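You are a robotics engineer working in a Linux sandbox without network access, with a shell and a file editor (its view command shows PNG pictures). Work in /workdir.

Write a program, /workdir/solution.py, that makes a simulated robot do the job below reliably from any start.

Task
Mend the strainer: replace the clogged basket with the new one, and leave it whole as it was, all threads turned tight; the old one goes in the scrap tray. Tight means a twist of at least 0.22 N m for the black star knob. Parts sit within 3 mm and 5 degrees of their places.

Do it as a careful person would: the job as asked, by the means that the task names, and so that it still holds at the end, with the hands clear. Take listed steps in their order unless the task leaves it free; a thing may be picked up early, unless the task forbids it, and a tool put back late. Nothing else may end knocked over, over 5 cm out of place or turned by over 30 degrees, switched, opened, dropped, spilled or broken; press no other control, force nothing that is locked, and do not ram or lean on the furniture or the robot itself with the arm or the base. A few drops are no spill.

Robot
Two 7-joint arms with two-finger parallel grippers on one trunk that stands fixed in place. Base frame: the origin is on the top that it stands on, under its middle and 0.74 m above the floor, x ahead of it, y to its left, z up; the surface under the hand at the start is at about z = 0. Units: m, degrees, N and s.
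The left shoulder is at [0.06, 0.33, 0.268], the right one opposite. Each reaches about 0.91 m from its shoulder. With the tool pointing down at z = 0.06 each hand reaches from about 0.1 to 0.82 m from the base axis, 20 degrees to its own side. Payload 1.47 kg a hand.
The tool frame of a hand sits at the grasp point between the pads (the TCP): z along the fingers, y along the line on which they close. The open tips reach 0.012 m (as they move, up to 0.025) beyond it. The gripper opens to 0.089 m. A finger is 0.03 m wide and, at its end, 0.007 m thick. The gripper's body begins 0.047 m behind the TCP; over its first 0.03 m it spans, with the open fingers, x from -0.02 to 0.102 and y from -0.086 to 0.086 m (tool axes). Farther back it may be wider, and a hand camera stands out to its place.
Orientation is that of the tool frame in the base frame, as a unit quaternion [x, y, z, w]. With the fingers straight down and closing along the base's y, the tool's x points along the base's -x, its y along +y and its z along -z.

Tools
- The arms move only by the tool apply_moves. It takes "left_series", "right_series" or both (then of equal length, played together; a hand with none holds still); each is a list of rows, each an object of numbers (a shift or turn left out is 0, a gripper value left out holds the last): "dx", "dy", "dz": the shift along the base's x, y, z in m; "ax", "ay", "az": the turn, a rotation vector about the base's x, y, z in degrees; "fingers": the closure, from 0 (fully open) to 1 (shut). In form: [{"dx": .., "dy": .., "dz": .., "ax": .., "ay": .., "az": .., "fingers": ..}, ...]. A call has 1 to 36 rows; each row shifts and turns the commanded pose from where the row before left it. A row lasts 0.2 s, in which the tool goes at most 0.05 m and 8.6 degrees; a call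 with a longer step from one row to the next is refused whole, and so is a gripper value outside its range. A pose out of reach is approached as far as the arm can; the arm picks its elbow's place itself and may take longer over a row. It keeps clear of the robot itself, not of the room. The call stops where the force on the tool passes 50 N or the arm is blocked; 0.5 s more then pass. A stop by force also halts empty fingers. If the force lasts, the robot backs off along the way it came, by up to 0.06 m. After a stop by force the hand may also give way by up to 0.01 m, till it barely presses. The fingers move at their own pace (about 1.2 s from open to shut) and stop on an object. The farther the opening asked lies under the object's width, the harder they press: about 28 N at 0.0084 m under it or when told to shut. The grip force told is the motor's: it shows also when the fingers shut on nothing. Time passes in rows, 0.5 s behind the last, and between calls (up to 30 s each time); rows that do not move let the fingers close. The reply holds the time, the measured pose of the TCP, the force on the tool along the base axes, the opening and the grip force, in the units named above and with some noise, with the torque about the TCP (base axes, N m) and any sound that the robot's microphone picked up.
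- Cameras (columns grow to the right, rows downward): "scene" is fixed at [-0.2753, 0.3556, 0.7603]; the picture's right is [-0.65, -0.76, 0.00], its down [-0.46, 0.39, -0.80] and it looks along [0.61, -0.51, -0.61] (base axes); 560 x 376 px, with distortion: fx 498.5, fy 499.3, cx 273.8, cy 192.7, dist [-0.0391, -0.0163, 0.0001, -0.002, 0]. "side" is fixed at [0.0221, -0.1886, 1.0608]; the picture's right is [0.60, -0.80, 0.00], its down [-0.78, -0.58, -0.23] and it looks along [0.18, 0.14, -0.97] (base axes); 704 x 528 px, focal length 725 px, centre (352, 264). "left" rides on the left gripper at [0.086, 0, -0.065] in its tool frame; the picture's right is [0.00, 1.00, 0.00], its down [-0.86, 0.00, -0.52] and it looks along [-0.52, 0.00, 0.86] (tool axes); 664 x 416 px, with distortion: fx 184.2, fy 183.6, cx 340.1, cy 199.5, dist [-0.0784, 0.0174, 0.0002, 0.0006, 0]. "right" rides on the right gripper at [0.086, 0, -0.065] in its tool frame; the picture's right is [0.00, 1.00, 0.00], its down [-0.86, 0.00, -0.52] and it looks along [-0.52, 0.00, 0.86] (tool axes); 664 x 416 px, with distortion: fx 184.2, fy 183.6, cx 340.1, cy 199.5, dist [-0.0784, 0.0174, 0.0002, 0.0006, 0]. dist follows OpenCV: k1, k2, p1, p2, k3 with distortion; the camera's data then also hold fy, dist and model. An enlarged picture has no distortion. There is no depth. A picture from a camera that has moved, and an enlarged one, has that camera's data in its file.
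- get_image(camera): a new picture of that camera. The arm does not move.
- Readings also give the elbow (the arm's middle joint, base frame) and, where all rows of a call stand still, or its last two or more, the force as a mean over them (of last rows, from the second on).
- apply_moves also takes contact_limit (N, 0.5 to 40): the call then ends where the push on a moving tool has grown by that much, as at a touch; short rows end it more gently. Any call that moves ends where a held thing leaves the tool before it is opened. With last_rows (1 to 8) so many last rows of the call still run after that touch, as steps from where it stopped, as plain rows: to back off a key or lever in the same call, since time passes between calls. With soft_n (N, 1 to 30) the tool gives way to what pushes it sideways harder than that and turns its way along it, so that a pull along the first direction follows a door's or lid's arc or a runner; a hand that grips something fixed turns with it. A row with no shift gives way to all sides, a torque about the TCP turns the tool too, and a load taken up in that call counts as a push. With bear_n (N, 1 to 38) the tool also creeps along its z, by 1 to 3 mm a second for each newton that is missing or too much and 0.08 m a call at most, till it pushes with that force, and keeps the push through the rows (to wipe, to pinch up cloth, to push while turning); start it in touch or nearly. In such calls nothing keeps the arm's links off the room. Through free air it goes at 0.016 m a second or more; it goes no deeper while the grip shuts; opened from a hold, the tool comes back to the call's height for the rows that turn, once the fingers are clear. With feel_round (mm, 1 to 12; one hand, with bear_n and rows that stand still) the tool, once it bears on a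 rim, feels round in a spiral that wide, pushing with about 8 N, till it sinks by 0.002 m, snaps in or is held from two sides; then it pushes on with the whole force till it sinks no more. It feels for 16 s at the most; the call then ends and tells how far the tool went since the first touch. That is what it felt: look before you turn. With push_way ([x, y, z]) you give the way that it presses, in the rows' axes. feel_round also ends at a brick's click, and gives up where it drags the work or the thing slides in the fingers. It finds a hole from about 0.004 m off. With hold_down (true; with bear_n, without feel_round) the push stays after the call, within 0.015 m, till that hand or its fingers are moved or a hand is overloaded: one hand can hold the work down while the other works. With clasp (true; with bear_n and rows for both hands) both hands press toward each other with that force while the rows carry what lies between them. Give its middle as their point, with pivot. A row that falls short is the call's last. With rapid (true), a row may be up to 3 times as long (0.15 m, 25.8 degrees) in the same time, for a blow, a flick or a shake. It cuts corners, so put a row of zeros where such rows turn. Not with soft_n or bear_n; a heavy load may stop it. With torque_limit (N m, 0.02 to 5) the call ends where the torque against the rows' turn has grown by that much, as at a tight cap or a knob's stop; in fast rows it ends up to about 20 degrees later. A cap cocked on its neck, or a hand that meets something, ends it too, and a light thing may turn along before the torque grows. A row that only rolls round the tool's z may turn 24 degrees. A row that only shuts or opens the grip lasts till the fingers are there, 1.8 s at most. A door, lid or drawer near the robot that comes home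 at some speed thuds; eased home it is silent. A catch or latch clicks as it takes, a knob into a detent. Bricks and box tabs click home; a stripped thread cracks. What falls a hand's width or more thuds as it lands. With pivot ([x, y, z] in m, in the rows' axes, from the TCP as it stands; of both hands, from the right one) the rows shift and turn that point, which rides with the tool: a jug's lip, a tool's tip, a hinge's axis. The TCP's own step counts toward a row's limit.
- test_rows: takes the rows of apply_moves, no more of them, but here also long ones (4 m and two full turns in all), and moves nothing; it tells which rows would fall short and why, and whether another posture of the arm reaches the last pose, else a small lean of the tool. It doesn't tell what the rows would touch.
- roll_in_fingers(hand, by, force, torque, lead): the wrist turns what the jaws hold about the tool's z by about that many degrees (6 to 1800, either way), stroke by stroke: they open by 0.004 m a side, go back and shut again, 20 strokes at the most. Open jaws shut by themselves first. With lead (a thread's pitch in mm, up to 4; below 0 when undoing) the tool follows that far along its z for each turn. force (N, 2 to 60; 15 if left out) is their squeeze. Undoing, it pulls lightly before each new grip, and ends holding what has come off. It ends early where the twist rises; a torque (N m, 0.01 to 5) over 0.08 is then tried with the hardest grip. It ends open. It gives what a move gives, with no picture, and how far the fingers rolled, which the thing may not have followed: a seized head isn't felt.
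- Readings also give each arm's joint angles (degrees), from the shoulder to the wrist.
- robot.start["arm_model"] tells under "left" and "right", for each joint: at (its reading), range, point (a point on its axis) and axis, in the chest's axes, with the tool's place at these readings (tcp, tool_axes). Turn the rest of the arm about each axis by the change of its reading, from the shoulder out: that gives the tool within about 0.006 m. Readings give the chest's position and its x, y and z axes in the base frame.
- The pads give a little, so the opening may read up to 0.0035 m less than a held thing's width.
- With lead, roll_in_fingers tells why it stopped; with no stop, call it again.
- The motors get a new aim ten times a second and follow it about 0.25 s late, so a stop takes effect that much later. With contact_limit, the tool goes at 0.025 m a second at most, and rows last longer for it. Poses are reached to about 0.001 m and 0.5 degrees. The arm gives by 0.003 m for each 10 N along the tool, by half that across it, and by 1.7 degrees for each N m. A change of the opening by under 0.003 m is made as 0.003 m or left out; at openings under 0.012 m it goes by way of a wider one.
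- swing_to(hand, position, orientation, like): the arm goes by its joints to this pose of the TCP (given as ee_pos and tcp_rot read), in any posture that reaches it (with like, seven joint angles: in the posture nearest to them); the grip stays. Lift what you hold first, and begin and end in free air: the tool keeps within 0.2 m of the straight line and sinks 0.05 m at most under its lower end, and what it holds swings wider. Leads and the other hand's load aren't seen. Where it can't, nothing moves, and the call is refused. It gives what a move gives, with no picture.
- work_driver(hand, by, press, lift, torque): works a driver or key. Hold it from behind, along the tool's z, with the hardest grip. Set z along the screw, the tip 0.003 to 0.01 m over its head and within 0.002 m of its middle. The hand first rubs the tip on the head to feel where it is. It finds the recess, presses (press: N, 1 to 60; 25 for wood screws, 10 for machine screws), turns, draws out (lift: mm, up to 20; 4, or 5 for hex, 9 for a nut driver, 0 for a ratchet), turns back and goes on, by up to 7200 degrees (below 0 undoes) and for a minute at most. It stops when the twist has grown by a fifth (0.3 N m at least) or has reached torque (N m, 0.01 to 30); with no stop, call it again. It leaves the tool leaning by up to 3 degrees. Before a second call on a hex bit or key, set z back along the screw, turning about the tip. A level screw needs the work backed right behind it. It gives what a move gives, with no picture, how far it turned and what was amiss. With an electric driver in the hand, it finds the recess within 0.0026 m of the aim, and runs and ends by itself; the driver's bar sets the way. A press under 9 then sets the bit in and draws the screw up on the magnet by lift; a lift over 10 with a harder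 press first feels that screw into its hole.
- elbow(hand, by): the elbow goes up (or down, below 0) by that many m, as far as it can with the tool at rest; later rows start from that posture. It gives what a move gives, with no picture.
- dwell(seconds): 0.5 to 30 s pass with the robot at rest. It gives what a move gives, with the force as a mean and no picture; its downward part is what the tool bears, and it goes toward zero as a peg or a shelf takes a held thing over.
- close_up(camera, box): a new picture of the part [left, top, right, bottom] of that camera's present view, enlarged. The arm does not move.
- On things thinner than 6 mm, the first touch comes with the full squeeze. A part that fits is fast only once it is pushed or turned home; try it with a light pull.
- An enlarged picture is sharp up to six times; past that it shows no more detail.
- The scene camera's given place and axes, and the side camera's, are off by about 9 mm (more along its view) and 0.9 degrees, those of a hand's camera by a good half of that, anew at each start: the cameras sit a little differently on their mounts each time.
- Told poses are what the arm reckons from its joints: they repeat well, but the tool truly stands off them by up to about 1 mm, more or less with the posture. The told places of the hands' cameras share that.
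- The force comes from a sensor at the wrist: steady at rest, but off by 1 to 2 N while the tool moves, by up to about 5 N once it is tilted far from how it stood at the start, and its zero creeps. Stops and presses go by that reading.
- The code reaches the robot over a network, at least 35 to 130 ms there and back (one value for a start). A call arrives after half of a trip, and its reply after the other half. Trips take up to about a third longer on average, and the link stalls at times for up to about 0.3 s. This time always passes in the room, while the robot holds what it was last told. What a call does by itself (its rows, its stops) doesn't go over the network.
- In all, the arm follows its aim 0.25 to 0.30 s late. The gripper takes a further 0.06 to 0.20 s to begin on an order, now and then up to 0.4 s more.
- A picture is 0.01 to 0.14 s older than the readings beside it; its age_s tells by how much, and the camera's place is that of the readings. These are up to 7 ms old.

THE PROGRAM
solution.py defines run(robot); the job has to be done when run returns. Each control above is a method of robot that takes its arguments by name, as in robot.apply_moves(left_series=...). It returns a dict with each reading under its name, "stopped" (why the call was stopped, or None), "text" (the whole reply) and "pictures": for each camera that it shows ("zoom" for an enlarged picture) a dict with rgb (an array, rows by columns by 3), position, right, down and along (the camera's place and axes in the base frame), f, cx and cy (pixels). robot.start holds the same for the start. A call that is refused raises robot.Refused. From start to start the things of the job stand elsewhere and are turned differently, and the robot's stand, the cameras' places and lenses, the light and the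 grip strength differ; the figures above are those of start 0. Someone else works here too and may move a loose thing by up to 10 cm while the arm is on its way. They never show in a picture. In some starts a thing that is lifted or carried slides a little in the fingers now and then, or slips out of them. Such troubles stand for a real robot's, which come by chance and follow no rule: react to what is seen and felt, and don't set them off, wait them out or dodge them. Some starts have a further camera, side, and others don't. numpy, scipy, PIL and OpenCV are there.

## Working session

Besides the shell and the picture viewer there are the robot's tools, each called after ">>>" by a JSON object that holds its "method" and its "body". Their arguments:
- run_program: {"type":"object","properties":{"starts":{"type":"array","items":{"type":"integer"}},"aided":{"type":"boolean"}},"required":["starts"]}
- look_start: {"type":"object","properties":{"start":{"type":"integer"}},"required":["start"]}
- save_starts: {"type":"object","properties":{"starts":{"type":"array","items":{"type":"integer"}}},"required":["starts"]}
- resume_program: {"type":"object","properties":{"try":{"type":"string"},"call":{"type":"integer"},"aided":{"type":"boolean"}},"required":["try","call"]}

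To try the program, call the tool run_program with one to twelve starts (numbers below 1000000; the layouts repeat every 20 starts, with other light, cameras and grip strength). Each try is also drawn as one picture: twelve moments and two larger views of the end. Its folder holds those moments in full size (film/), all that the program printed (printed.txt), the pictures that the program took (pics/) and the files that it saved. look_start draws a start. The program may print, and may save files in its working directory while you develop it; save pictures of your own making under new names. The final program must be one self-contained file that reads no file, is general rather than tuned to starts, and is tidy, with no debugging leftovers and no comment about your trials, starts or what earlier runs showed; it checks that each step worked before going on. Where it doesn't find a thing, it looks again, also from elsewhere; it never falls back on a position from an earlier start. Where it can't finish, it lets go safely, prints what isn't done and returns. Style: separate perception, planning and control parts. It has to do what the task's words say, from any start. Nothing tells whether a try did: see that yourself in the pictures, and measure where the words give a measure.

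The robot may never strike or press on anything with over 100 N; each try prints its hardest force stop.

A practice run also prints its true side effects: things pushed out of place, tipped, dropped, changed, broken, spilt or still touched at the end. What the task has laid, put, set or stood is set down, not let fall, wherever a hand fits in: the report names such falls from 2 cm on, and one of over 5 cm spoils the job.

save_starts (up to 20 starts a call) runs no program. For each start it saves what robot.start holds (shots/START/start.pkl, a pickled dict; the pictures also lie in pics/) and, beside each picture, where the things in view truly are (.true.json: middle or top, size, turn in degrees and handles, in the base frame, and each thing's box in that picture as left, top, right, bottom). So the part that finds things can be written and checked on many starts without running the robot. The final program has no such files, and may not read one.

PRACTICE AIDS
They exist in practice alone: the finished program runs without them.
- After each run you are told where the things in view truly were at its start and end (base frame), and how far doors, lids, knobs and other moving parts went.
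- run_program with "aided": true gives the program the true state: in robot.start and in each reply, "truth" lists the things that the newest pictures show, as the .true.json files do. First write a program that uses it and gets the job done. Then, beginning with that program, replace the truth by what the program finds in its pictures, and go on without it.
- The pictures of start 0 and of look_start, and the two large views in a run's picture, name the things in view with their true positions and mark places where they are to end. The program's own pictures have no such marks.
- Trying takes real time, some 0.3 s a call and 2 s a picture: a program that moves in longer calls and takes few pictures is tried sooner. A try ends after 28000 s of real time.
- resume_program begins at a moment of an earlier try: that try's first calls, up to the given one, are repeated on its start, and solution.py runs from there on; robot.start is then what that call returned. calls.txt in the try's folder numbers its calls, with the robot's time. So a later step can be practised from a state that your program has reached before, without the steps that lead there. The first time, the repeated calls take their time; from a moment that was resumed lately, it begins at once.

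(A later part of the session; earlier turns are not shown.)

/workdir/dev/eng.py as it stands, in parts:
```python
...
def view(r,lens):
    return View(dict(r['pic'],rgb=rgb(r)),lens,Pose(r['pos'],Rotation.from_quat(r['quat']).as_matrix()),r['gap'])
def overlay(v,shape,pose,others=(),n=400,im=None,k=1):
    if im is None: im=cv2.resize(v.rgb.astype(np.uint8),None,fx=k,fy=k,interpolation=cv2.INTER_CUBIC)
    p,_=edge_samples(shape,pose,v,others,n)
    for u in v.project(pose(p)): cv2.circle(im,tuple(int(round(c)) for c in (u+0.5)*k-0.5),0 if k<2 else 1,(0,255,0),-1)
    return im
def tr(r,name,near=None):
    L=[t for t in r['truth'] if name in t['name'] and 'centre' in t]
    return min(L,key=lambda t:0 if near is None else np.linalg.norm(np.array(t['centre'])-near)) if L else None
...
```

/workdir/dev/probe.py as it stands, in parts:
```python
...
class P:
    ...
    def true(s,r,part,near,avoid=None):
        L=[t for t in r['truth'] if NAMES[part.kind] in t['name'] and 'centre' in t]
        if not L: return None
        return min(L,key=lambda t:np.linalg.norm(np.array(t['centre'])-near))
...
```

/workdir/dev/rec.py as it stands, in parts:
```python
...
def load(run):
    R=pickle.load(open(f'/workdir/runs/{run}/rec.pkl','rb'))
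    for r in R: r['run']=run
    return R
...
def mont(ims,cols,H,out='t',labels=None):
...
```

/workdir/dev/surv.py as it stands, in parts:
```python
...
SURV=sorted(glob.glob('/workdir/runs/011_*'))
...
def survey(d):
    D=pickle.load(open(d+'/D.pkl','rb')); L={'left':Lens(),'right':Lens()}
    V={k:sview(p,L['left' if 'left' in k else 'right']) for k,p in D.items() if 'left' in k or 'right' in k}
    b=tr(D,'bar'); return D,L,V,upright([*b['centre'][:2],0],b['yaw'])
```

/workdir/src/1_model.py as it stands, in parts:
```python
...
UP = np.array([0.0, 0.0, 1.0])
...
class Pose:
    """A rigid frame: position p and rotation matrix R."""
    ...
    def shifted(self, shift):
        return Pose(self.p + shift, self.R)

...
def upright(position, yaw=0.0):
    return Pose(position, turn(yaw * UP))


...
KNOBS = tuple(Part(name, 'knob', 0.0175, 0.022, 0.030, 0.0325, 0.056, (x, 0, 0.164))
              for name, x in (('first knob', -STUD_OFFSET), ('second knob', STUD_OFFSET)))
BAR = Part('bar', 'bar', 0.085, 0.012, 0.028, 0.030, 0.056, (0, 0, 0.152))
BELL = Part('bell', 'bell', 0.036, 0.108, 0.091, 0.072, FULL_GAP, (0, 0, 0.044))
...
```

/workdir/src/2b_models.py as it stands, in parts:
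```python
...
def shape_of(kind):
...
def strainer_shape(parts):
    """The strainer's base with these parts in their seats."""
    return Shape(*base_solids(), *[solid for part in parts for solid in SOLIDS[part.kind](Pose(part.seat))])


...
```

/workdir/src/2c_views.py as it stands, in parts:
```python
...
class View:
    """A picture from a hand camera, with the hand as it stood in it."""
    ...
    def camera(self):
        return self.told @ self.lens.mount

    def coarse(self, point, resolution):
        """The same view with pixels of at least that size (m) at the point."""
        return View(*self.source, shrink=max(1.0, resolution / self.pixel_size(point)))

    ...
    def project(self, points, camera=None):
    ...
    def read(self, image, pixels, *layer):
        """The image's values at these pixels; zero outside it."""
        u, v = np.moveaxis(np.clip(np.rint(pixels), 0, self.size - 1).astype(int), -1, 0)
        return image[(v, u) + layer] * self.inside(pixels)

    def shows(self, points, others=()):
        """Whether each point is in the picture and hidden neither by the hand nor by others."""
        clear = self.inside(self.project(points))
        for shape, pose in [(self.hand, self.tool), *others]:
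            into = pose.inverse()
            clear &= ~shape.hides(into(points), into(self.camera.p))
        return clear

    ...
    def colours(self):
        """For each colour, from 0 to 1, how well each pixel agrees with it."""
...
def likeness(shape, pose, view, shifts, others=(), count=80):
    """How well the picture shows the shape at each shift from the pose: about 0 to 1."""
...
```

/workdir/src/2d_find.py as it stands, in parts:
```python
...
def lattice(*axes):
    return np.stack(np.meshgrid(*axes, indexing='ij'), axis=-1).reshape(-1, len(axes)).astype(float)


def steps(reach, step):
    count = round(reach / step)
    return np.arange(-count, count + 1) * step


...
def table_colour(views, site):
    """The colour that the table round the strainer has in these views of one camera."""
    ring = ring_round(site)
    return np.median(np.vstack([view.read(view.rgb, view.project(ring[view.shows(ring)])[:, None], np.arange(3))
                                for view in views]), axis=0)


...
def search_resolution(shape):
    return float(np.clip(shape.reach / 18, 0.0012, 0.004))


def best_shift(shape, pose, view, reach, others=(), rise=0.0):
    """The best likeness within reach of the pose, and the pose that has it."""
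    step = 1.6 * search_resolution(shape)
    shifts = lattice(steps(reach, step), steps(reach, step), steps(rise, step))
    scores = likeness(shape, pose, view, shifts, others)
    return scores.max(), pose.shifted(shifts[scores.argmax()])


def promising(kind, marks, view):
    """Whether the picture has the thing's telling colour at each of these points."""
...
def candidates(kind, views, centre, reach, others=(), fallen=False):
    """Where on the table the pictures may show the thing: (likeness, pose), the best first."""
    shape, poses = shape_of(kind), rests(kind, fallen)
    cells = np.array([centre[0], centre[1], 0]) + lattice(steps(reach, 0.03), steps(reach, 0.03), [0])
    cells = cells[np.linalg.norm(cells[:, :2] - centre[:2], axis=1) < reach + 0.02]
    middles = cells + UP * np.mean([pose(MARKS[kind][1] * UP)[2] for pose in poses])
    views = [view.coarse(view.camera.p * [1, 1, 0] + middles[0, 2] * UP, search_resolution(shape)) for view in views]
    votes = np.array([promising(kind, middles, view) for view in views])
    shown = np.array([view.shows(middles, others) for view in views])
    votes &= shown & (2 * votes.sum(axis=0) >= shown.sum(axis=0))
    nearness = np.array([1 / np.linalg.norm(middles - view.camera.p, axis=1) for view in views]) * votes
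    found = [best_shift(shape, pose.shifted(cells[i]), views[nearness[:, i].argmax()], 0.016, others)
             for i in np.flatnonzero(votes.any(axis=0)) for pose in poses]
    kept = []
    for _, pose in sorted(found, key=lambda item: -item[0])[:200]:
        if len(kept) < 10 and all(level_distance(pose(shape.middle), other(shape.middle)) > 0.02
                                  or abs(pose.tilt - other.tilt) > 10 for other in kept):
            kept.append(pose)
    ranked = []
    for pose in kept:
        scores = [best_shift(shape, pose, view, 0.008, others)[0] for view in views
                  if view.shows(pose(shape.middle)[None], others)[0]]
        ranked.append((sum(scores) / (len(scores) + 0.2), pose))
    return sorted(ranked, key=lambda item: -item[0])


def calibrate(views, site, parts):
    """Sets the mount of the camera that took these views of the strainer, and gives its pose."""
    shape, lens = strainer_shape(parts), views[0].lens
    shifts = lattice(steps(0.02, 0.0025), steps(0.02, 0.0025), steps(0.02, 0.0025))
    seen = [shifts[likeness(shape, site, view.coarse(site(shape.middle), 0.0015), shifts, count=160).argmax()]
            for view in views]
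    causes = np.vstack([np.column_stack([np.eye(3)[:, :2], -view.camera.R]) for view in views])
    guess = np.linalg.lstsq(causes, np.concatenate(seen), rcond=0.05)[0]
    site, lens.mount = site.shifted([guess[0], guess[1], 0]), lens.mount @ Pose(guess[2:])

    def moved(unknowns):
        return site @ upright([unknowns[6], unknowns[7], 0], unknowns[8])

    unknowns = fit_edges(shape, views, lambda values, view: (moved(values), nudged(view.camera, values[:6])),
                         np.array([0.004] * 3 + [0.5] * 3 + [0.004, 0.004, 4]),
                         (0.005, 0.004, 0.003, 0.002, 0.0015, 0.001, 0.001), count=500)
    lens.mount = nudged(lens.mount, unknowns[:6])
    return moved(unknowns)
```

```bash
cd /workdir; cat dev/eng.py dev/rec.py dev/surv.py dev/t4.py; cat dev/probe.py; cat dev/kin.py
```

```text
import sys,glob,time; sys.path.insert(0,'/workdir/dev')
exec(''.join(open(f).read() for f in sorted(glob.glob('/workdir/src/[12]*.py'))),globals())
from rec import *
np.set_printoptions(precision=4,suppress=True,linewidth=200)
def view(r,lens):
    return View(dict(r['pic'],rgb=rgb(r)),lens,Pose(r['pos'],Rotation.from_quat(r['quat']).as_matrix()),r['gap'])
def overlay(v,shape,pose,others=(),n=400,im=None,k=1):
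    if im is None: im=cv2.resize(v.rgb.astype(np.uint8),None,fx=k,fy=k,interpolation=cv2.INTER_CUBIC)
    p,_=edge_samples(shape,pose,v,others,n)
    for u in v.project(pose(p)): cv2.circle(im,tuple(int(round(c)) for c in (u+0.5)*k-0.5),0 if k<2 else 1,(0,255,0),-1)
    return im
def tr(r,name,near=None):
    L=[t for t in r['truth'] if name in t['name'] and 'centre' in t]
    return min(L,key=lambda t:0 if near is None else np.linalg.norm(np.array(t['centre'])-near)) if L else None
RUNS=sorted(g.split('/')[-1] for g in glob.glob('/workdir/runs/012_*'))
def grid(*axes): return np.array(list(product(*axes)),float)
def calib(S,V,site,lens,spans=(.003,.002,.001,.001),free=(.003,.003,1e-6,1e-6,1e-6,1.)):
    a=np.arange(-.016,.0161,.002); sh=grid(a,a,a); A=[];b=[]
    for v in V:
        c=v.coarse(site.p+UP*.1,.001); sc=likeness(S,site,c,sh,count=160); b.append(sh[sc.argmax()]); A.append(np.c_[np.eye(3)[:,:2],-v.camera.R])
    u=np.linalg.lstsq(np.vstack(A),np.hstack(b),rcond=None)[0]
    m=lens.mount@Pose(u[2:]); site=site.shifted([*u[:2],0])
    lens.mount=m
    u=fit_edges(S,V,lambda u,v:(nudged(site,u[6:]),nudged(v.told@m,u[:6])),np.array([.005]*3+[.6]*3+list(free)),spans,count=500)
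    lens.mount=nudged(m,u[:6]); return nudged(site,u[6:])
def mstr(m): return np.r_[m.p*1000,turn_between(np.eye(3),m.R)].round(2)
import pickle,cv2,numpy as np,glob
def load(run):
    R=pickle.load(open(f'/workdir/runs/{run}/rec.pkl','rb'))
    for r in R: r['run']=run
    return R
def rgb(r): return cv2.imdecode(r['png'],1)
def mont(ims,cols,H,out='t',labels=None):
    o=[]
    for i,im in enumerate(ims):
        im=cv2.resize(np.ascontiguousarray(im[:,:,::-1]),(int(im.shape[1]*H/im.shape[0]),H),interpolation=cv2.INTER_AREA)
        if labels: cv2.putText(im,str(labels[i]),(3,13),0,0.45,(0,255,255),1)
        o.append(im)
    W=max(i.shape[1] for i in o); o=[np.pad(i,((0,0),(0,W-i.shape[1]),(0,0))) for i in o]
    while len(o)%cols: o.append(np.zeros_like(o[0]))
    cv2.imwrite(f'/workdir/v/{out}.png',np.vstack([np.hstack(o[i:i+cols]) for i in range(0,len(o),cols)]))
from eng import *
SURV=sorted(glob.glob('/workdir/runs/011_*'))
def sview(p,lens):
    A=Rotation.from_matrix(np.c_[p['right'],p['down'],p['along']]).as_matrix()
    R=A@np.array([[0,1,0],[-0.8558,0,-0.5173],[-0.5173,0,0.8558]]); R=Rotation.from_matrix(R).as_matrix()
    return View(p,lens,Pose(p['position']-R@[0.086,0,-0.065],R),0.089)
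def survey(d):
    D=pickle.load(open(d+'/D.pkl','rb')); L={'left':Lens(),'right':Lens()}
    V={k:sview(p,L['left' if 'left' in k else 'right']) for k,p in D.items() if 'left' in k or 'right' in k}
    b=tr(D,'bar'); return D,L,V,upright([*b['centre'][:2],0],b['yaw'])
from surv import *
ims=[]; WH=(BELL,BAR,*KNOBS); S=strainer_shape(WH)
for d in SURV[:int(sys.argv[1])]:
    D,L,V,site0=survey(d); t0=time.time(); h='left'
    first=[V[k] for k in('start_left','start_right','home_left','home_right')]
    C=candidates('strainer',first,np.array([.35,0]),.6); t1=time.time()
    e=lambda p,c:(round(level_distance(p.p,c)*1000))
    print(d[-7:],'site',[(round(float(s),2),e(p,site0.p)) for s,p in C[:3]],round(wrap(C[0][1].yaw-site0.yaw,180)),round(t1-t0,1),end=' ')
    wide=[V[f'cal_{h}{i}'] for i in range(3)]
    site=calibrate([V[f'calz_{h}{i}'] for i in range(3)],C[0][1],WH); t2=time.time()
    q=np.mean([likeness(S,site,V[f'calz_{h}{i}'],np.zeros((1,3)),count=200)[0] for i in range(3)])
    print('cal',((site.p-site0.p)[:2]*1000).round(1),round(wrap(site.yaw-site0.yaw,180),2),mstr(L[h].mount),round(q,2),round(t2-t1,1))
    for k in L: L[k].table_colour=table_colour([v for v in first+wide if v.lens is L[k]],site)
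    views=[View(*v.source) for v in first+wide]; known=[(S,site)]
    for kind,nm in(('tray','tray'),('new basket','new')):
        t=time.time(); C=candidates(kind,views,site.p,.55,known); T=[x for x in D['truth'] if nm in x['name']]; c=np.array(T[0].get('centre',T[0].get('top'))) if T else np.zeros(3)
        print('    ',kind,[(round(float(s),2),e(p,c)) for s,p in C[:4]],round(time.time()-t,1),end=''); known.append((shape_of(kind),C[0][1]))
    t=time.time(); G=Ground(views,site,known); print(' ground',round(time.time()-t,1))
    im=cv2.applyColorMap((G.height/.28*255).astype(np.uint8),cv2.COLORMAP_JET)[:,:,::-1].copy(); im[G.height==0]=200; im[G.relief(known)>0]=(0,0,0); ims.append(im[::-1,::-1][30:,30:-30])
mont(ims,5,340,labels=[d[-7:] for d in SURV])
# quick aided pipeline to observe disturbances and gather pictures
import pickle,time,json
LOG=open('log.txt','w'); REC=[]
def log(*a): print(*a,file=LOG,flush=True)
np.set_printoptions(precision=4,suppress=True,linewidth=200)
SH={'left':np.array([0.06,0.33,0.268]),'right':np.array([0.06,-0.33,0.268])}
NAMES={'knob':'black star knob','bar':'yellow clamp bar','bell':'bell cover','plug':'magnet plug','old basket':'clogged','new basket':'new basket'}
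class Lost(Exception): pass
class P:
    def __init__(s,robot): s.r=robot; s.last=robot.start; s.n=0; s.seen={}; s.note(robot.start)
    def note(s,r):
        for t in r.get('truth',[]):
            if 'centre' in t and 'knob' not in t['name']: s.seen[t['name']]=t
    def do(s,name,**k):
        s.n+=1
        r=getattr(s.r,name)(**k)
        if 'left_ee_pos' in r: s.last=r
        s.note(r)
        if name!='test_rows':
            ex=[l for l in r['text'].split('\n') if not l.startswith(('left_','right_','chest','clock','left joints','right joints','stops so far','stopped','head','truth')) and 'picture' not in l]
            if r.get('stopped') or ex: log(s.n,name,'t',r.get('clock'),'STOP',r.get('stopped'),'|',' / '.join(ex)[:200])
        return r
    def tool(s): return Pose(s.last[s.h+'_ee_pos'],Rotation.from_quat(s.last[s.h+'_tcp_rot']).as_matrix())
    def gap(s): return s.last[s.h+'_finger_gap']
    def play(s,rows,**k):
        while rows:
            r=s.do('apply_moves',**{s.h+'_series':rows[:36]},**k); rows=rows[36:]
            if r['stopped']: break
        return r
    def rows(s,poses,step=0.04,start=None):
        a=start or s.tool(); out=[]
        for b in poses:
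            if b is None: out.append({}); continue
            d=np.r_[b.p-a.p,turn_between(a.R,b.R)]; n=int(max(1,np.ceil(np.linalg.norm(d[:3])/step),np.ceil(np.linalg.norm(d[3:])/8.4)))
            out+=[dict(zip(['dx','dy','dz','ax','ay','az'],map(float,d/n))) for _ in range(n)]; a=b
        return out
    def route(s,b,z):
        a=s.tool(); sh=SH[s.h]; pa,pb=heading(a.p-sh),heading(b.p-sh); ra,rb=level_distance(a.p,sh),level_distance(b.p,sh)
        qa,qb=wrap(a.yaw-pa),wrap(b.yaw-pb); z=max(z,b.p[2])
        n=int(max(1,np.ceil(max(level_distance(a.p,b.p)/0.04,abs(qb-qa+pb-pa)/8.2))))
        z0=max(z,a.p[2]); out=[a.at_height(z0),None]
        for t in np.arange(1,n+1)/n:
            ph=pa+t*wrap(pb-pa); p=sh+toward(ph)*(ra+t*(rb-ra)); p[2]=z0+t*(z-z0); out.append(tool_pose(p,ph+qa+t*(qb-qa)))
        return out+[None,b]
    def go(s,b,z,gap=None):
        rows=s.rows(s.route(b,z))
        if gap: rows[0]['fingers']=1-gap/0.089
        r=s.play(rows)
        if not r['stopped']: r=s.play(s.rows([b]))
        return r
    def grip(s,gap): return s.play([{'fingers':float(np.clip(1-gap/0.089,0,1))}])
    def pic(s,label,part,P=None,rad=None):
        if P is None: r=s.do('get_image',camera=s.h); pic=r['pictures'][s.h]
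        else:
            T=s.tool(); c=T([0.086,0,-0.065]); A=T.R@np.array([[0,1,0],[-0.8558,0,-0.5173],[-0.5173,0,0.8558]]).T
            q=(P-c)@A; u=340+184*q[0]/q[2]; v=200+184*q[1]/q[2]; hh=min(184*rad/q[2],207); ww=hh*664/416
            u=np.clip(u,ww,664-ww); v=np.clip(v,hh,416-hh)
            r=s.do('close_up',camera=s.h,box=[int(round(b)) for b in (u-ww,v-hh,u+ww,v+hh)]); pic=r['pictures']['zoom']
        REC.append(dict(n=s.n,label=label,part=part.name if part else None,hand=s.h,truth=r['truth'],pos=s.last[s.h+'_ee_pos'],quat=s.last[s.h+'_tcp_rot'],gap=s.gap(),pic={k:v for k,v in pic.items() if k!='rgb'},png=cv2.imencode('.png',pic['rgb'])[1]))
        return r
    def true(s,r,part,near,avoid=None):
        L=[t for t in r['truth'] if NAMES[part.kind] in t['name'] and 'centre' in t]
        if not L: return None
        return min(L,key=lambda t:np.linalg.norm(np.array(t['centre'])-near))
    def show(s,tag,r,part,near):
        t=s.true(r,part,near)
        if t is None: log(s.n,tag,part.name,'NOT SEEN'); return
        rel=s.tool().inverse()(t['centre'])
        log(s.n,tag,part.name,'t',s.last['clock'],'c',t['centre'],'yaw',t['yaw'],'tilt',t['tilt'],'rel',rel.round(4),'gap',s.gap(),'F',s.last[s.h+'_wrist_force']); return t
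    def down(s,dz,limit=5,step=0.004): return s.play(s.rows([s.tool().raised(-dz)],step),contact_limit=limit)
    def yaws(s,p,cands):
        ph=heading(p-SH[s.h]); return sorted(cands,key=lambda y:abs(wrap(y-ph)))
    def pick(s,part,foot,cands,z):
        for attempt in range(4):
            yaw=s.yaws(foot,cands(None))[0]; G=tool_pose(foot+UP*part.grip_height,yaw); mid=foot+UP*part.height/2
            s.go(G.at_height(foot[2]+part.height+0.06),z,part.open_gap)
            r=s.pic('hover_w',part); t=s.show('hover',r,part,mid)
            if t is None or t['tilt']>10: raise Lost(part.name)
            if level_distance(t['centre'],foot)>0.006: foot=np.array(t['centre'])-UP*part.height/2; log('MOVED'); continue
            s.pic('hover_z',part,mid,max(part.radius,part.height/2)*1.5)
            yaw=s.yaws(foot,cands(t))[0]; G=tool_pose(np.r_[t['centre'][:2],foot[2]+part.grip_height],yaw)
            s.play(s.rows([G.at_height(s.tool().p[2]),None,G.at_height(foot[2]+part.height+0.03)]))
            r=s.play(s.rows([G],0.005),contact_limit=8)
            r=s.pic('pre_z',part,mid,max(part.radius,part.height/2)*1.5); t=s.show('pre',r,part,mid)
            if t is None or level_distance(t['centre'],G.p)>0.004:
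                log('MOVED late'); s.pic('moved_w',part); s.play(s.rows([s.tool().at_height(foot[2]+part.height+0.06)])); continue
            s.grip(0); s.show('shut',s.pic('shut_z',part,mid,max(part.radius,part.height/2)*1.5),part,mid)
            return
        raise Lost(part.name)
    def mid(s,part): return s.tool().p-UP*(part.grip_height-part.height/2)
    def carry(s,part,foot,yaw,clear,hover):
        G=tool_pose(foot+UP*part.grip_height,yaw)
        r=s.play(s.rows([s.tool().at_height(max(clear+part.grip_height,s.tool().p[2]+0.01))],0.025)); s.check(r,part,'lifted')
        r=s.go(G.at_height(hover+part.grip_height),clear+part.grip_height); t=s.check(r,part,'carried')
        off=G.p-np.array(t['centre']); off[2]=0
        if np.linalg.norm(off)>0.0012: log('CORRECT',off); s.play(s.rows([s.tool().shifted(off)]))
    def check(s,r,part,tag):
        stop=r['stopped']
        r=s.pic(tag+'_z',part,s.mid(part),max(part.radius,part.height/2)*1.5); t=s.show(tag,r,part,s.mid(part))
        if stop or t is None or s.gap()<part.grip_width-0.006 or np.linalg.norm(s.mid(part)-t['centre'])>0.03:
            log('LOST'); s.pic('lost_w',part); s.do('dwell',seconds=2); t=s.show('lost',s.pic('lost_w',part),part,s.mid(part))
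            s.grip(0.089); s.play(s.rows([s.tool().at_height(0.3)])); t=s.show('lost',s.pic('lost_w',part),part,s.mid(part))
            if t is None or t['tilt']>10: raise Lost(part.name)
            s.again=np.array(t['centre'])-UP*part.height/2; raise Trouble
        return t
    def put(s,part,foot):
        r=s.down(s.tool().p[2]-foot[2]-part.grip_height+0.004); log(s.n,'put',part.name,'dz',round(s.tool().p[2]-foot[2]-part.grip_height,4),'F',s.last[s.h+'_wrist_force'])
        s.grip(part.open_gap); s.play(s.rows([s.tool().at_height(foot[2]+part.height+0.06)]))
        s.show('placed',s.pic('placed_z',part,foot+UP*part.height/2,max(part.radius,part.height/2)*1.5),part,foot+UP*part.height/2)
    def transfer(s,part,src,cands,dst,yaw,clear,hover,held=False,put=True):
        for k in range(4):
            try:
                if not held: s.pick(part,src,cands,0.22)
                s.carry(part,dst,yaw,clear,hover)
                if put: s.put(part,dst)
                return
            except Trouble: held=False; src=s.again
        raise Lost(part.name)
    def roll(s,deg):
        n=int(np.ceil(abs(deg)/24)); return [{'az':deg/n,'dz':deg/n/360*THREAD_PITCH} for _ in range(n)]
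    def unscrew(s,part,site):
        foot=site(part.seat); ph=heading(foot-SH[s.h]); y0=ph-120+wrap(site.yaw-(ph-120),60)
        s.pick(part,foot,lambda t:[y0],0.22)
        for i in range(14):
            s.play(s.roll(240)+[{'dz':0.003},{},{},{}]); F=s.last[s.h+'_wrist_force']; log(s.n,'stroke',i,s.tool().p,F,s.gap())
            if abs(F[2])<3: return
            s.play([{'dz':-0.003},{},{'fingers':1-0.046/0.089}]+[{'az':-24.}]*10+[{},{'fingers':1}])
        raise Lost('thread')
    def screw(s,part,site,torque):
        r=s.down(0.025,4,0.003); log(s.n,'touch',s.tool().p,s.last[s.h+'_wrist_force']); s.play([{'dz':-0.001}])
        for i in range(14):
            y0=s.tool().yaw; r=s.play(s.roll(-240),torque_limit=0.1); log(s.n,'stroke',i,s.tool().p,s.last[s.h+'_wrist_force'],s.last[s.h+'_torque'],s.gap())
            if r['stopped']: break
            s.play([{'fingers':1-0.046/0.089}]+[{'az':24.}]*10+[{},{'fingers':1}])
        for i in range(20):
            s.play([{'az':-3},{},{}]); T=s.last[s.h+'_torque']; log(s.n,'tight',T,s.gap(),round(s.tool().yaw,1))
            if T[2]>torque: break
        s.grip(part.open_gap); s.play(s.rows([s.tool().raised(0.04)])); s.show('tight',s.pic('placed_z',part,site(part.seat),0.03),part,site(part.seat))
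    def swing(s,h,T,like):
        try: s.do('swing_to',hand=h,position=list(map(float,T.p)),orientation=Rotation.from_matrix(T.R).as_quat().tolist(),like=like); log('swing',h,s.last[h+'_joint angles'],s.last[h+'_ee_pos'])
        except s.r.Refused as e: log('refused',e)
    def spot(s,site,rad,taken):
        best=None
        for r,a in product(np.arange(0.13,0.30,0.01),range(0,360,10)):
            p=site.p+r*toward(a); d=level_distance(p,SH[s.h])
            if not 0.27<d<0.66: continue
            c=min([level_distance(p,q)-w-rad for q,w in taken]+[s.boxdist(p,t)-rad for t in s.seen.values() if any(k in t['name'] for k in('leaflet','tray','valve','new'))])
            cost=r-3*min(c,0.075)
            if best is None or cost<best[0]: best=(cost,p,c)
        log('spot',best); return best[1]
    def boxdist(s,p,t):
        q=np.abs(upright(t['centre'],t['yaw']).inverse()(p)[:2])-np.array(t['size'][:2])/2; return np.linalg.norm(np.maximum(q,0))
def job(x):
    b=x.seen['yellow clamp bar']; site=upright([*b['centre'][:2],0],b['yaw'])
    things=[site(k.seat) for k in KNOBS]+[np.array(x.seen['new basket']['centre'])]
    h=x.h=max(SH,key=lambda h:min(min(level_distance(p,SH[h])-0.24,0.71-level_distance(p,SH[h])) for p in things)); o=[k for k in SH if k!=h][0]
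    log('hand',h)
    x.swing(o,Pose(SH[o]+[0.16,0,0.80],turn([0,25,0])),[0,-10,0,35,0,0,0])
    sg=-1 if h=='left' else 1; ph=heading(site.p-SH[h])
    for i,dy in enumerate((-110,0,110)):
        T=tool_pose(site.p+UP*0.29-0.03*toward(ph+dy),ph+dy)
        if i==0: x.swing(h,T.raised(0.04),[sg*ph,-20,0,120,0,80,-sg*dy])
        x.go(T,0.29); x.pic('cal_w',None); x.pic('cal_z',None,site.p+UP*0.12,0.12)
    taken=[(site.p,0.10),(np.zeros(3),0.07)]+[(p,0.07) for p in SH.values()]; spots={}
    any_=lambda t:range(0,360,15); diag=lambda t:[site.yaw+45+90*k for k in range(4)]
    def away(p): return x.yaws(p,[y for y in range(0,360,15) if abs(wrap(y-heading(p-site.p)))<70])[0]
    for k in KNOBS:
        x.unscrew(k,site); p=spots[k]=x.spot(site,0.02,taken); taken.append((p,0.0))
        x.transfer(k,None,any_,p,away(p),0.195,0.03,held=True)
    for part in (BAR,BELL,PLUG):
        p=spots[part]=x.spot(site,min(part.radius,0.06),taken); taken.append((p,part.radius*(0.5 if part is BAR else 1)))
        c=(lambda t:[(t['yaw'] if t else site.yaw)+a for a in(0,180)]) if part is BAR else diag
        yaw=x.yaws(p,[heading(p-site.p)+a for a in (90,-90)])[0] if part is BAR else away(p); spots[part.name]=yaw
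        x.transfer(part,site(part.seat),c,p,yaw,0.195,0.03)
    tr=[t for n,t in x.seen.items() if 'tray' in n][0]; p=np.r_[tr['centre'][:2],TRAY_FLOOR]; d=level_distance(p,SH[h])
    if not 0.2<d<0.70: p=x.spot(site,0.023,taken); log('tray out of reach')
    x.transfer(OLD_BASKET,site(OLD_BASKET.seat),diag,p,x.yaws(p,any_(0))[0],0.195 if d<0.66 else 0.15,0.06)
    spots[NEW_BASKET]=np.r_[x.seen['new basket']['centre'][:2],0]; yd=x.yaws(site.p,diag(0))[0]
    for part,hover in ((NEW_BASKET,0.06),(PLUG,0.115),(BELL,0.135)):
        p=spots[part]; x.transfer(part,p,lambda t:[away(p)],site(part.seat),yd,0.195,hover)
    x.transfer(BAR,spots[BAR],lambda t:[(t['yaw'] if t else spots['bar'])+a for a in(0,180)],site(BAR.seat),x.yaws(site.p,[site.yaw,site.yaw+180])[0],0.195,0.187)
    for k in KNOBS[::-1]:
        p=spots[k]; foot=site(k.seat)
        x.transfer(k,p,lambda t:[away(p)+(wrap(t['yaw']-away(p),60) if t else 0)],foot,heading(foot-SH[h])+120,0.195,0.187,put=False)
        x.screw(k,site,0.45)
    x.play(x.rows([x.tool().at_height(0.3)])); x.pic('end_w',None); log('DONE',x.last['clock'])
def run(robot):
    x=P(robot)
    try: job(x)
    except Lost as e: log('GAVE UP',e); print('lost',e)
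    finally: pickle.dump(REC,open('rec.pkl','wb'))
import numpy as np
from scipy.spatial.transform import Rotation as Rot
class Kin:
    def __init__(s,m,chest=(0,0,0.268)):
        s.at=np.array(m['at']); s.lim=np.array(m['range']); s.pt=np.array(m['point'])+chest; s.ax=np.array(m['axis']); s.ax/=np.linalg.norm(s.ax,axis=1)[:,None]
        s.tcp=np.array(m['tcp'])+chest; s.R=Rot.from_matrix(np.array(m['tool_axes']).T).as_matrix()
    def fk(s,q):
        R=np.eye(3);t=np.zeros(3);P=[];A=[]
        for p,a,d in zip(s.pt,s.ax,np.radians(q-s.at)):
            P.append(R@p+t);A.append(R@a)
            r=Rot.from_rotvec(a*d).as_matrix(); t=t+R@(p-r@p); R=R@r
        return R@s.tcp+t,R@s.R,np.array(P),np.array(A)
    def ik(s,p,R,q,lock3=True):
        q=np.array(q,float)
        for i in range(100):
            t,Rt,P,A=s.fk(q); e=np.r_[p-t,0.3*Rot.from_matrix(R@Rt.T).as_rotvec()]
            if np.linalg.norm(e)<2e-4: return q
            J=np.r_[np.cross(A,t-P).T,0.3*A.T]
            if lock3: J[:,2]=0
            dq=np.degrees(J.T@np.linalg.solve(J@J.T+1e-4*np.eye(6),e)); dq*=min(1,15/abs(dq).max()); q=np.clip(q+dq,s.lim[:,0],s.lim[:,1])
        return None
```

View /workdir/start0/pics/000_scene.png

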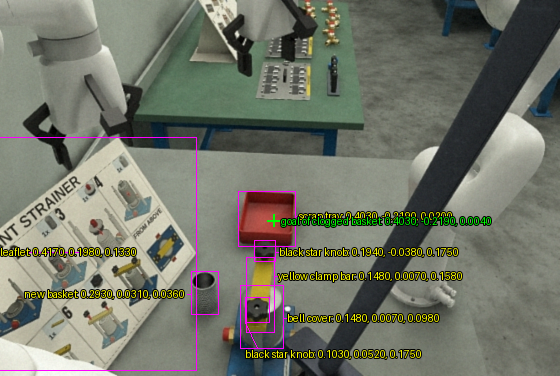

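```bash
cd /workdir; python3 - <<'E'
s=open('src/2d_find.py').read()
old=s[s.index("    shifts = lattice(steps(0.02, 0.0025), steps(0.02, 0.0025), steps(0.02, 0.0025))"):s.index("    causes = np.vstack")]
new='''    coarse = [view.coarse(site(shape.middle), 0.0015) for view in views]
    shifts = lattice(*[steps(0.021, 0.003)] * 3)
    trials = [(turned, [likeness(shape, turned, view, shifts, count=120) for view in coarse])
              for turned in (site @ upright([0, 0, 0], yaw) for yaw in steps(10, 2.5))]
    site, scores = max(trials, key=lambda trial: np.max(trial[1], axis=1).sum())
    seen = shifts[np.argmax(scores, axis=1)]
'''
s=s.replace(old,new).replace("np.concatenate(seen), rcond","seen.ravel(), rcond")
open('src/2d_find.py','w').write(s)
E
cd dev; export OMP_NUM_THREADS=1; timeout 500 python3 -u t4.py 10
```

```text
_start0 site [(0.28, 5), (0.1, 28), (0.09, 29)] -5 0.6 cal [ 0.6 -1.5] -0.07 [-1.01  4.19 -4.04  0.32 -0.12 -0.09] 0.7 2.4
     tray [(0.69, 2), (0.38, 38), (0.36, 32), (0.36, 21)] 1.2     new basket [(0.24, 357), (0.23, 363), (0.22, 404), (0.21, 246)] 2.7 ground 0.8
_start1 site [(0.28, 6), (0.21, 17), (0.18, 18)] 0 0.4 cal [-0.8  0.2] 0.3 [-2.74  1.1   1.37  0.05 -0.1  -0.07] 0.66 1.9
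     tray [(0.76, 4), (0.59, 28), (0.44, 27), (0.43, 18)] 1.0     new basket [(0.51, 1), (0.23, 632), (0.22, 408), (0.21, 525)] 2.6 ground 0.7
start11 site [(0.35, 10), (0.19, 17), (0.14, 21)] 0 0.5 cal [0.1 0.1] 0.15 [ 1.07  4.39 -2.18  0.18  0.34  0.18] 0.68 1.8
     tray [(0.68, 5), (0.54, 27), (0.37, 23), (0.31, 28)] 1.1     new basket [(0.54, 0), (0.23, 631), (0.18, 289), (0.17, 307)] 2.8 ground 0.8
start13 site [(0.34, 4), (0.21, 19), (0.1, 31)] 0 0.6 cal [-1.1  0.2] 0.51 [ 2.53 -3.04  1.12 -0.03  0.24  0.26] 0.72 2.3
     tray [(0.68, 4), (0.5, 29), (0.4, 33), (0.38, 36)] 1.1     new basket [(0.59, 9), (0.27, 503), (0.27, 473), (0.25, 410)] 2.7 ground 0.8
start14 site [(0.29, 7), (0.13, 28), (0.09, 24)] 0 0.7 cal [ 0.1 -1.2] 0.2 [-0.44 -1.76  0.17  0.77  0.39  0.19] 0.68 2.3
     tray [(0.71, 8), (0.53, 27), (0.33, 27), (0.33, 38)] 1.1     new basket [(0.41, 8), (0.22, 325), (0.21, 531), (0.21, 428)] 2.6 ground 0.7
start17 site [(0.37, 4), (0.2, 19), (0.11, 31)] 0 0.5 cal [0.9 0.4] 0.08 [-4.78  3.69  6.77  0.35  0.17  0.09] 0.69 1.9
     tray [(0.7, 5), (0.53, 27), (0.39, 38), (0.38, 35)] 0.8     new basket [(0.65, 1), (0.32, 643), (0.25, 40), (0.21, 489)] 2.2 ground 0.7
_start2 site [(0.36, 5), (0.18, 27), (0.11, 37)] 0 0.6 cal [0.8 1.4] 0.24 [ 0.78 -4.27  5.47 -0.12 -0.21 -0.2 ] 0.63 1.9
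     tray [(0.75, 2), (0.42, 29), (0.37, 36), (0.3, 59)] 0.9     new basket [(0.49, 8), (0.32, 534), (0.28, 554), (0.27, 170)] 2.4 ground 0.7
_start4 site [(0.28, 7), (0.14, 23), (0.1, 33)] 0 0.7 cal [-0.5 -0. ] 0.43 [  2.5    2.94 -12.29  -0.02  -0.64  -0.4 ] 0.71 1.9
     tray [(0.68, 5), (0.52, 27), (0.38, 28), (0.33, 35)] 0.9     new basket [(0.58, 3), (0.24, 216), (0.22, 586), (0.2, 402)] 2.8 ground 0.8
_start5 site [(0.24, 14), (0.22, 13), (0.09, 34)] 5 0.5 cal [ 0.7 -0.4] -0.3 [ 6.87 -1.66  5.11 -0.13  0.13  0.1 ] 0.68 1.9
     tray [(0.64, 2), (0.34, 41), (0.27, 34), (0.26, 44)] 1.2     new basket [(0.47, 5), (0.26, 527), (0.25, 415), (0.24, 60)] 2.6 ground 0.7
_start9 site [(0.34, 8), (0.12, 14), (0.1, 28)] 0 0.6 cal [ 1.1 -0.5] -0.2 [-2.1  -1.72 -4.87 -0.15 -0.49 -0.37] 0.67 2.1
     tray [(0.71, 7), (0.38, 15), (0.3, 39), (0.29, 29)] 1.2     new basket [(0.66, 3), (0.25, 650), (0.25, 229), (0.23, 609)] 3.1 ground 0.8
```

View /workdir/v/t.png

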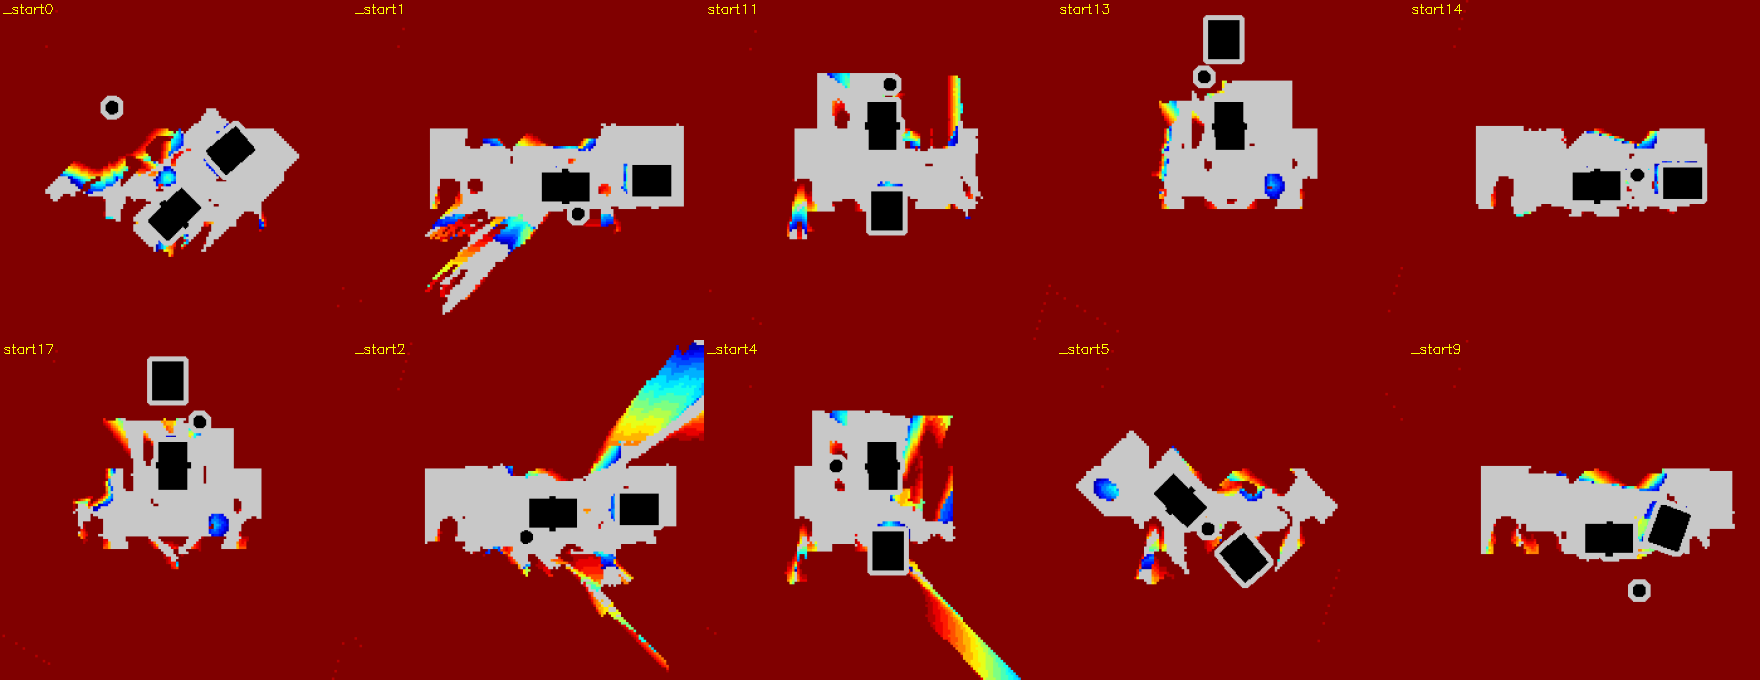

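```bash
cd /workdir/dev; export OMP_NUM_THREADS=1; cat > t5.py <<'E'
from surv import *
WH=(BELL,BAR,*KNOBS); S=strainer_shape(WH)
d=SURV[0]; D,L,V,site0=survey(d); h='left'
first=[V[k] for k in('start_left','start_right','home_left','home_right')]
wide=[V[f'cal_{h}{i}'] for i in range(3)]
site=calibrate([V[f'calz_{h}{i}'] for i in range(3)],site0,WH)
for k in L: L[k].table_colour=table_colour([v for v in first+wide if v.lens is L[k]],site)
views=[View(*v.source) for v in first+wide]
c=np.array(tr(D,'new')['centre']); sh=shape_of('new basket'); P=Pose(c*[1,1,0]); ims=[]
for v in views:
    vc=v.coarse(v.camera.p*[1,1,0]+UP*.06,search_resolution(sh))
    print(best_shift(sh,P,vc,0.01,[(S,site)])[0].round(2),promising('new basket',P.p[None]+UP*.06,vc),vc.shows(P.p[None]+UP*.06,[(S,site)]),vc.size)
    u=v.project(c).astype(int); im=np.pad(overlay(v,sh,P,n=60),((60,60),(60,60),(0,0))); m=np.pad(v.colours[...,MESH],60)
    u=np.clip(u,0,v.size-1)
    ims+=[im[u[1]:u[1]+120,u[0]:u[0]+120],np.repeat((m[u[1]:u[1]+120,u[0]:u[0]+120]*255).astype(np.uint8)[...,None],3,2)]
mont(ims[::2]+ims[1::2],7,200)
E
timeout 200 python3 -u t5.py
```

```text
0.28 [ True] [ True] [506 317]
0.58 [ True] [ True] [569 356]
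0.63 [ True] [ True] [563 353]
0.51 [ True] [ True] [553 347]
0.53 [ True] [ True] [394 247]
0.57 [ True] [ True] [392 246]
0.27 [ True] [ True] [391 245]
```

```bash
cd /workdir; python3 - <<'E'
s=open('src/2d_find.py').read()
old=s[s.index("    found = [best_shift(shape, pose.shifted(cells[i])"):s.index("    kept = []")]
new='''    found = [best_shift(shape, pose.shifted(cells[i]), views[k], 0.016, others)
             for i in range(len(cells)) for k in np.argsort(-nearness[:, i])[:2] if votes[k, i] for pose in poses]
'''
s=s.replace(old,new)
open('src/2d_find.py','w').write(s)
E
cd dev; export OMP_NUM_THREADS=1; timeout 500 python3 -u t4.py 10 | grep -o "new basket.*"
```

```text
new basket [(0.43, 4), (0.26, 363), (0.23, 363), (0.21, 246)] 5.3 ground 0.8
new basket [(0.52, 1), (0.21, 634), (0.2, 531), (0.2, 494)] 5.0 ground 0.8
new basket [(0.54, 0), (0.3, 169), (0.26, 45), (0.23, 631)] 5.1 ground 0.8
new basket [(0.59, 6), (0.27, 672), (0.25, 493), (0.25, 410)] 4.7 ground 0.8
new basket [(0.44, 7), (0.27, 340), (0.23, 42), (0.21, 323)] 5.1 ground 0.7
new basket [(0.65, 1), (0.32, 643), (0.25, 40), (0.23, 652)] 4.2 ground 0.6
new basket [(0.48, 1), (0.33, 182), (0.32, 534), (0.26, 178)] 3.9 ground 0.7
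new basket [(0.58, 3), (0.19, 492), (0.19, 384), (0.19, 498)] 4.9 ground 0.8
new basket [(0.5, 4), (0.26, 527), (0.25, 415), (0.24, 45)] 4.2 ground 0.6
new basket [(0.66, 3), (0.27, 270), (0.27, 296), (0.25, 650)] 4.7 ground 0.7
```

```bash
cd /workdir; ls shots | tr '\n' ' '; python3 - <<'E'
import json,glob,numpy as np,cv2,pickle
ims=[]
for s in range(20):
    T={}
    for f in glob.glob(f'shots/{s}/pics/*.true.json'):
        d=json.load(open(f)); d=d if isinstance(d,list) else d.get('things',d)
        for t in d:
            if 'centre' in t and 'knob' not in t['name']: T[t['name']]=t
    im=np.full((260,300,3),255,np.uint8); px=lambda p:(int(150-p[1]*200),int(220-p[0]*200))
    for sh in ((.06,.33),(.06,-.33)):
        cv2.circle(im,px(sh),12,(0,0,0),1); cv2.circle(im,px(sh),145,(200,200,200),1); cv2.circle(im,px(sh),48,(200,200,200),1)
    cv2.circle(im,px((0,0)),8,(0,0,0),-1)
    for n,t in T.items():
        c=np.array(t['centre'][:2]); a=np.radians(t['yaw']); R=np.array([[np.cos(a),-np.sin(a)],[np.sin(a),np.cos(a)]])
        P=[px(c+R@(np.array(k)*t['size'][:2])/2) for k in((1,1),(1,-1),(-1,-1),(-1,1))]
        col=(0,0,255) if 'tray' in n else (0,200,230) if 'bar' in n else (255,0,0) if 'leaf' in n else (0,160,0) if 'new' in n else (120,120,120)
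        cv2.polylines(im,[np.array(P)],True,col,2 if 'bar' in n else 1)
    cv2.putText(im,str(s),(3,13),0,.5,(0,0,0),1); ims.append(im)
    if s in(0,4): print({n:(t['size'],t['tilt']) for n,t in T.items()})
cv2.imwrite('v/t.png',np.vstack([np.hstack(ims[i:i+5]) for i in range(0,20,5)]))
E
```

```text
0 1 10 11 12 13 14 15 16 17 18 19 2 3 4 5 6 7 8 9 {'new basket': ([0.046, 0.046, 0.072], 0), 'bell cover': ([0.072, 0.072, 0.108], 0), 'yellow clamp bar': ([0.168, 0.03, 0.012], 0), 'leaflet': ([0.42, 0.193, 0.265], 0), 'scrap tray': ([0.15, 0.12, 0.04], 0)}
{'new basket': ([0.046, 0.046, 0.072], 0), 'bell cover': ([0.072, 0.072, 0.108], 0), 'yellow clamp bar': ([0.168, 0.03, 0.012], 0), 'leaflet': ([0.42, 0.193, 0.265], 99)}
```

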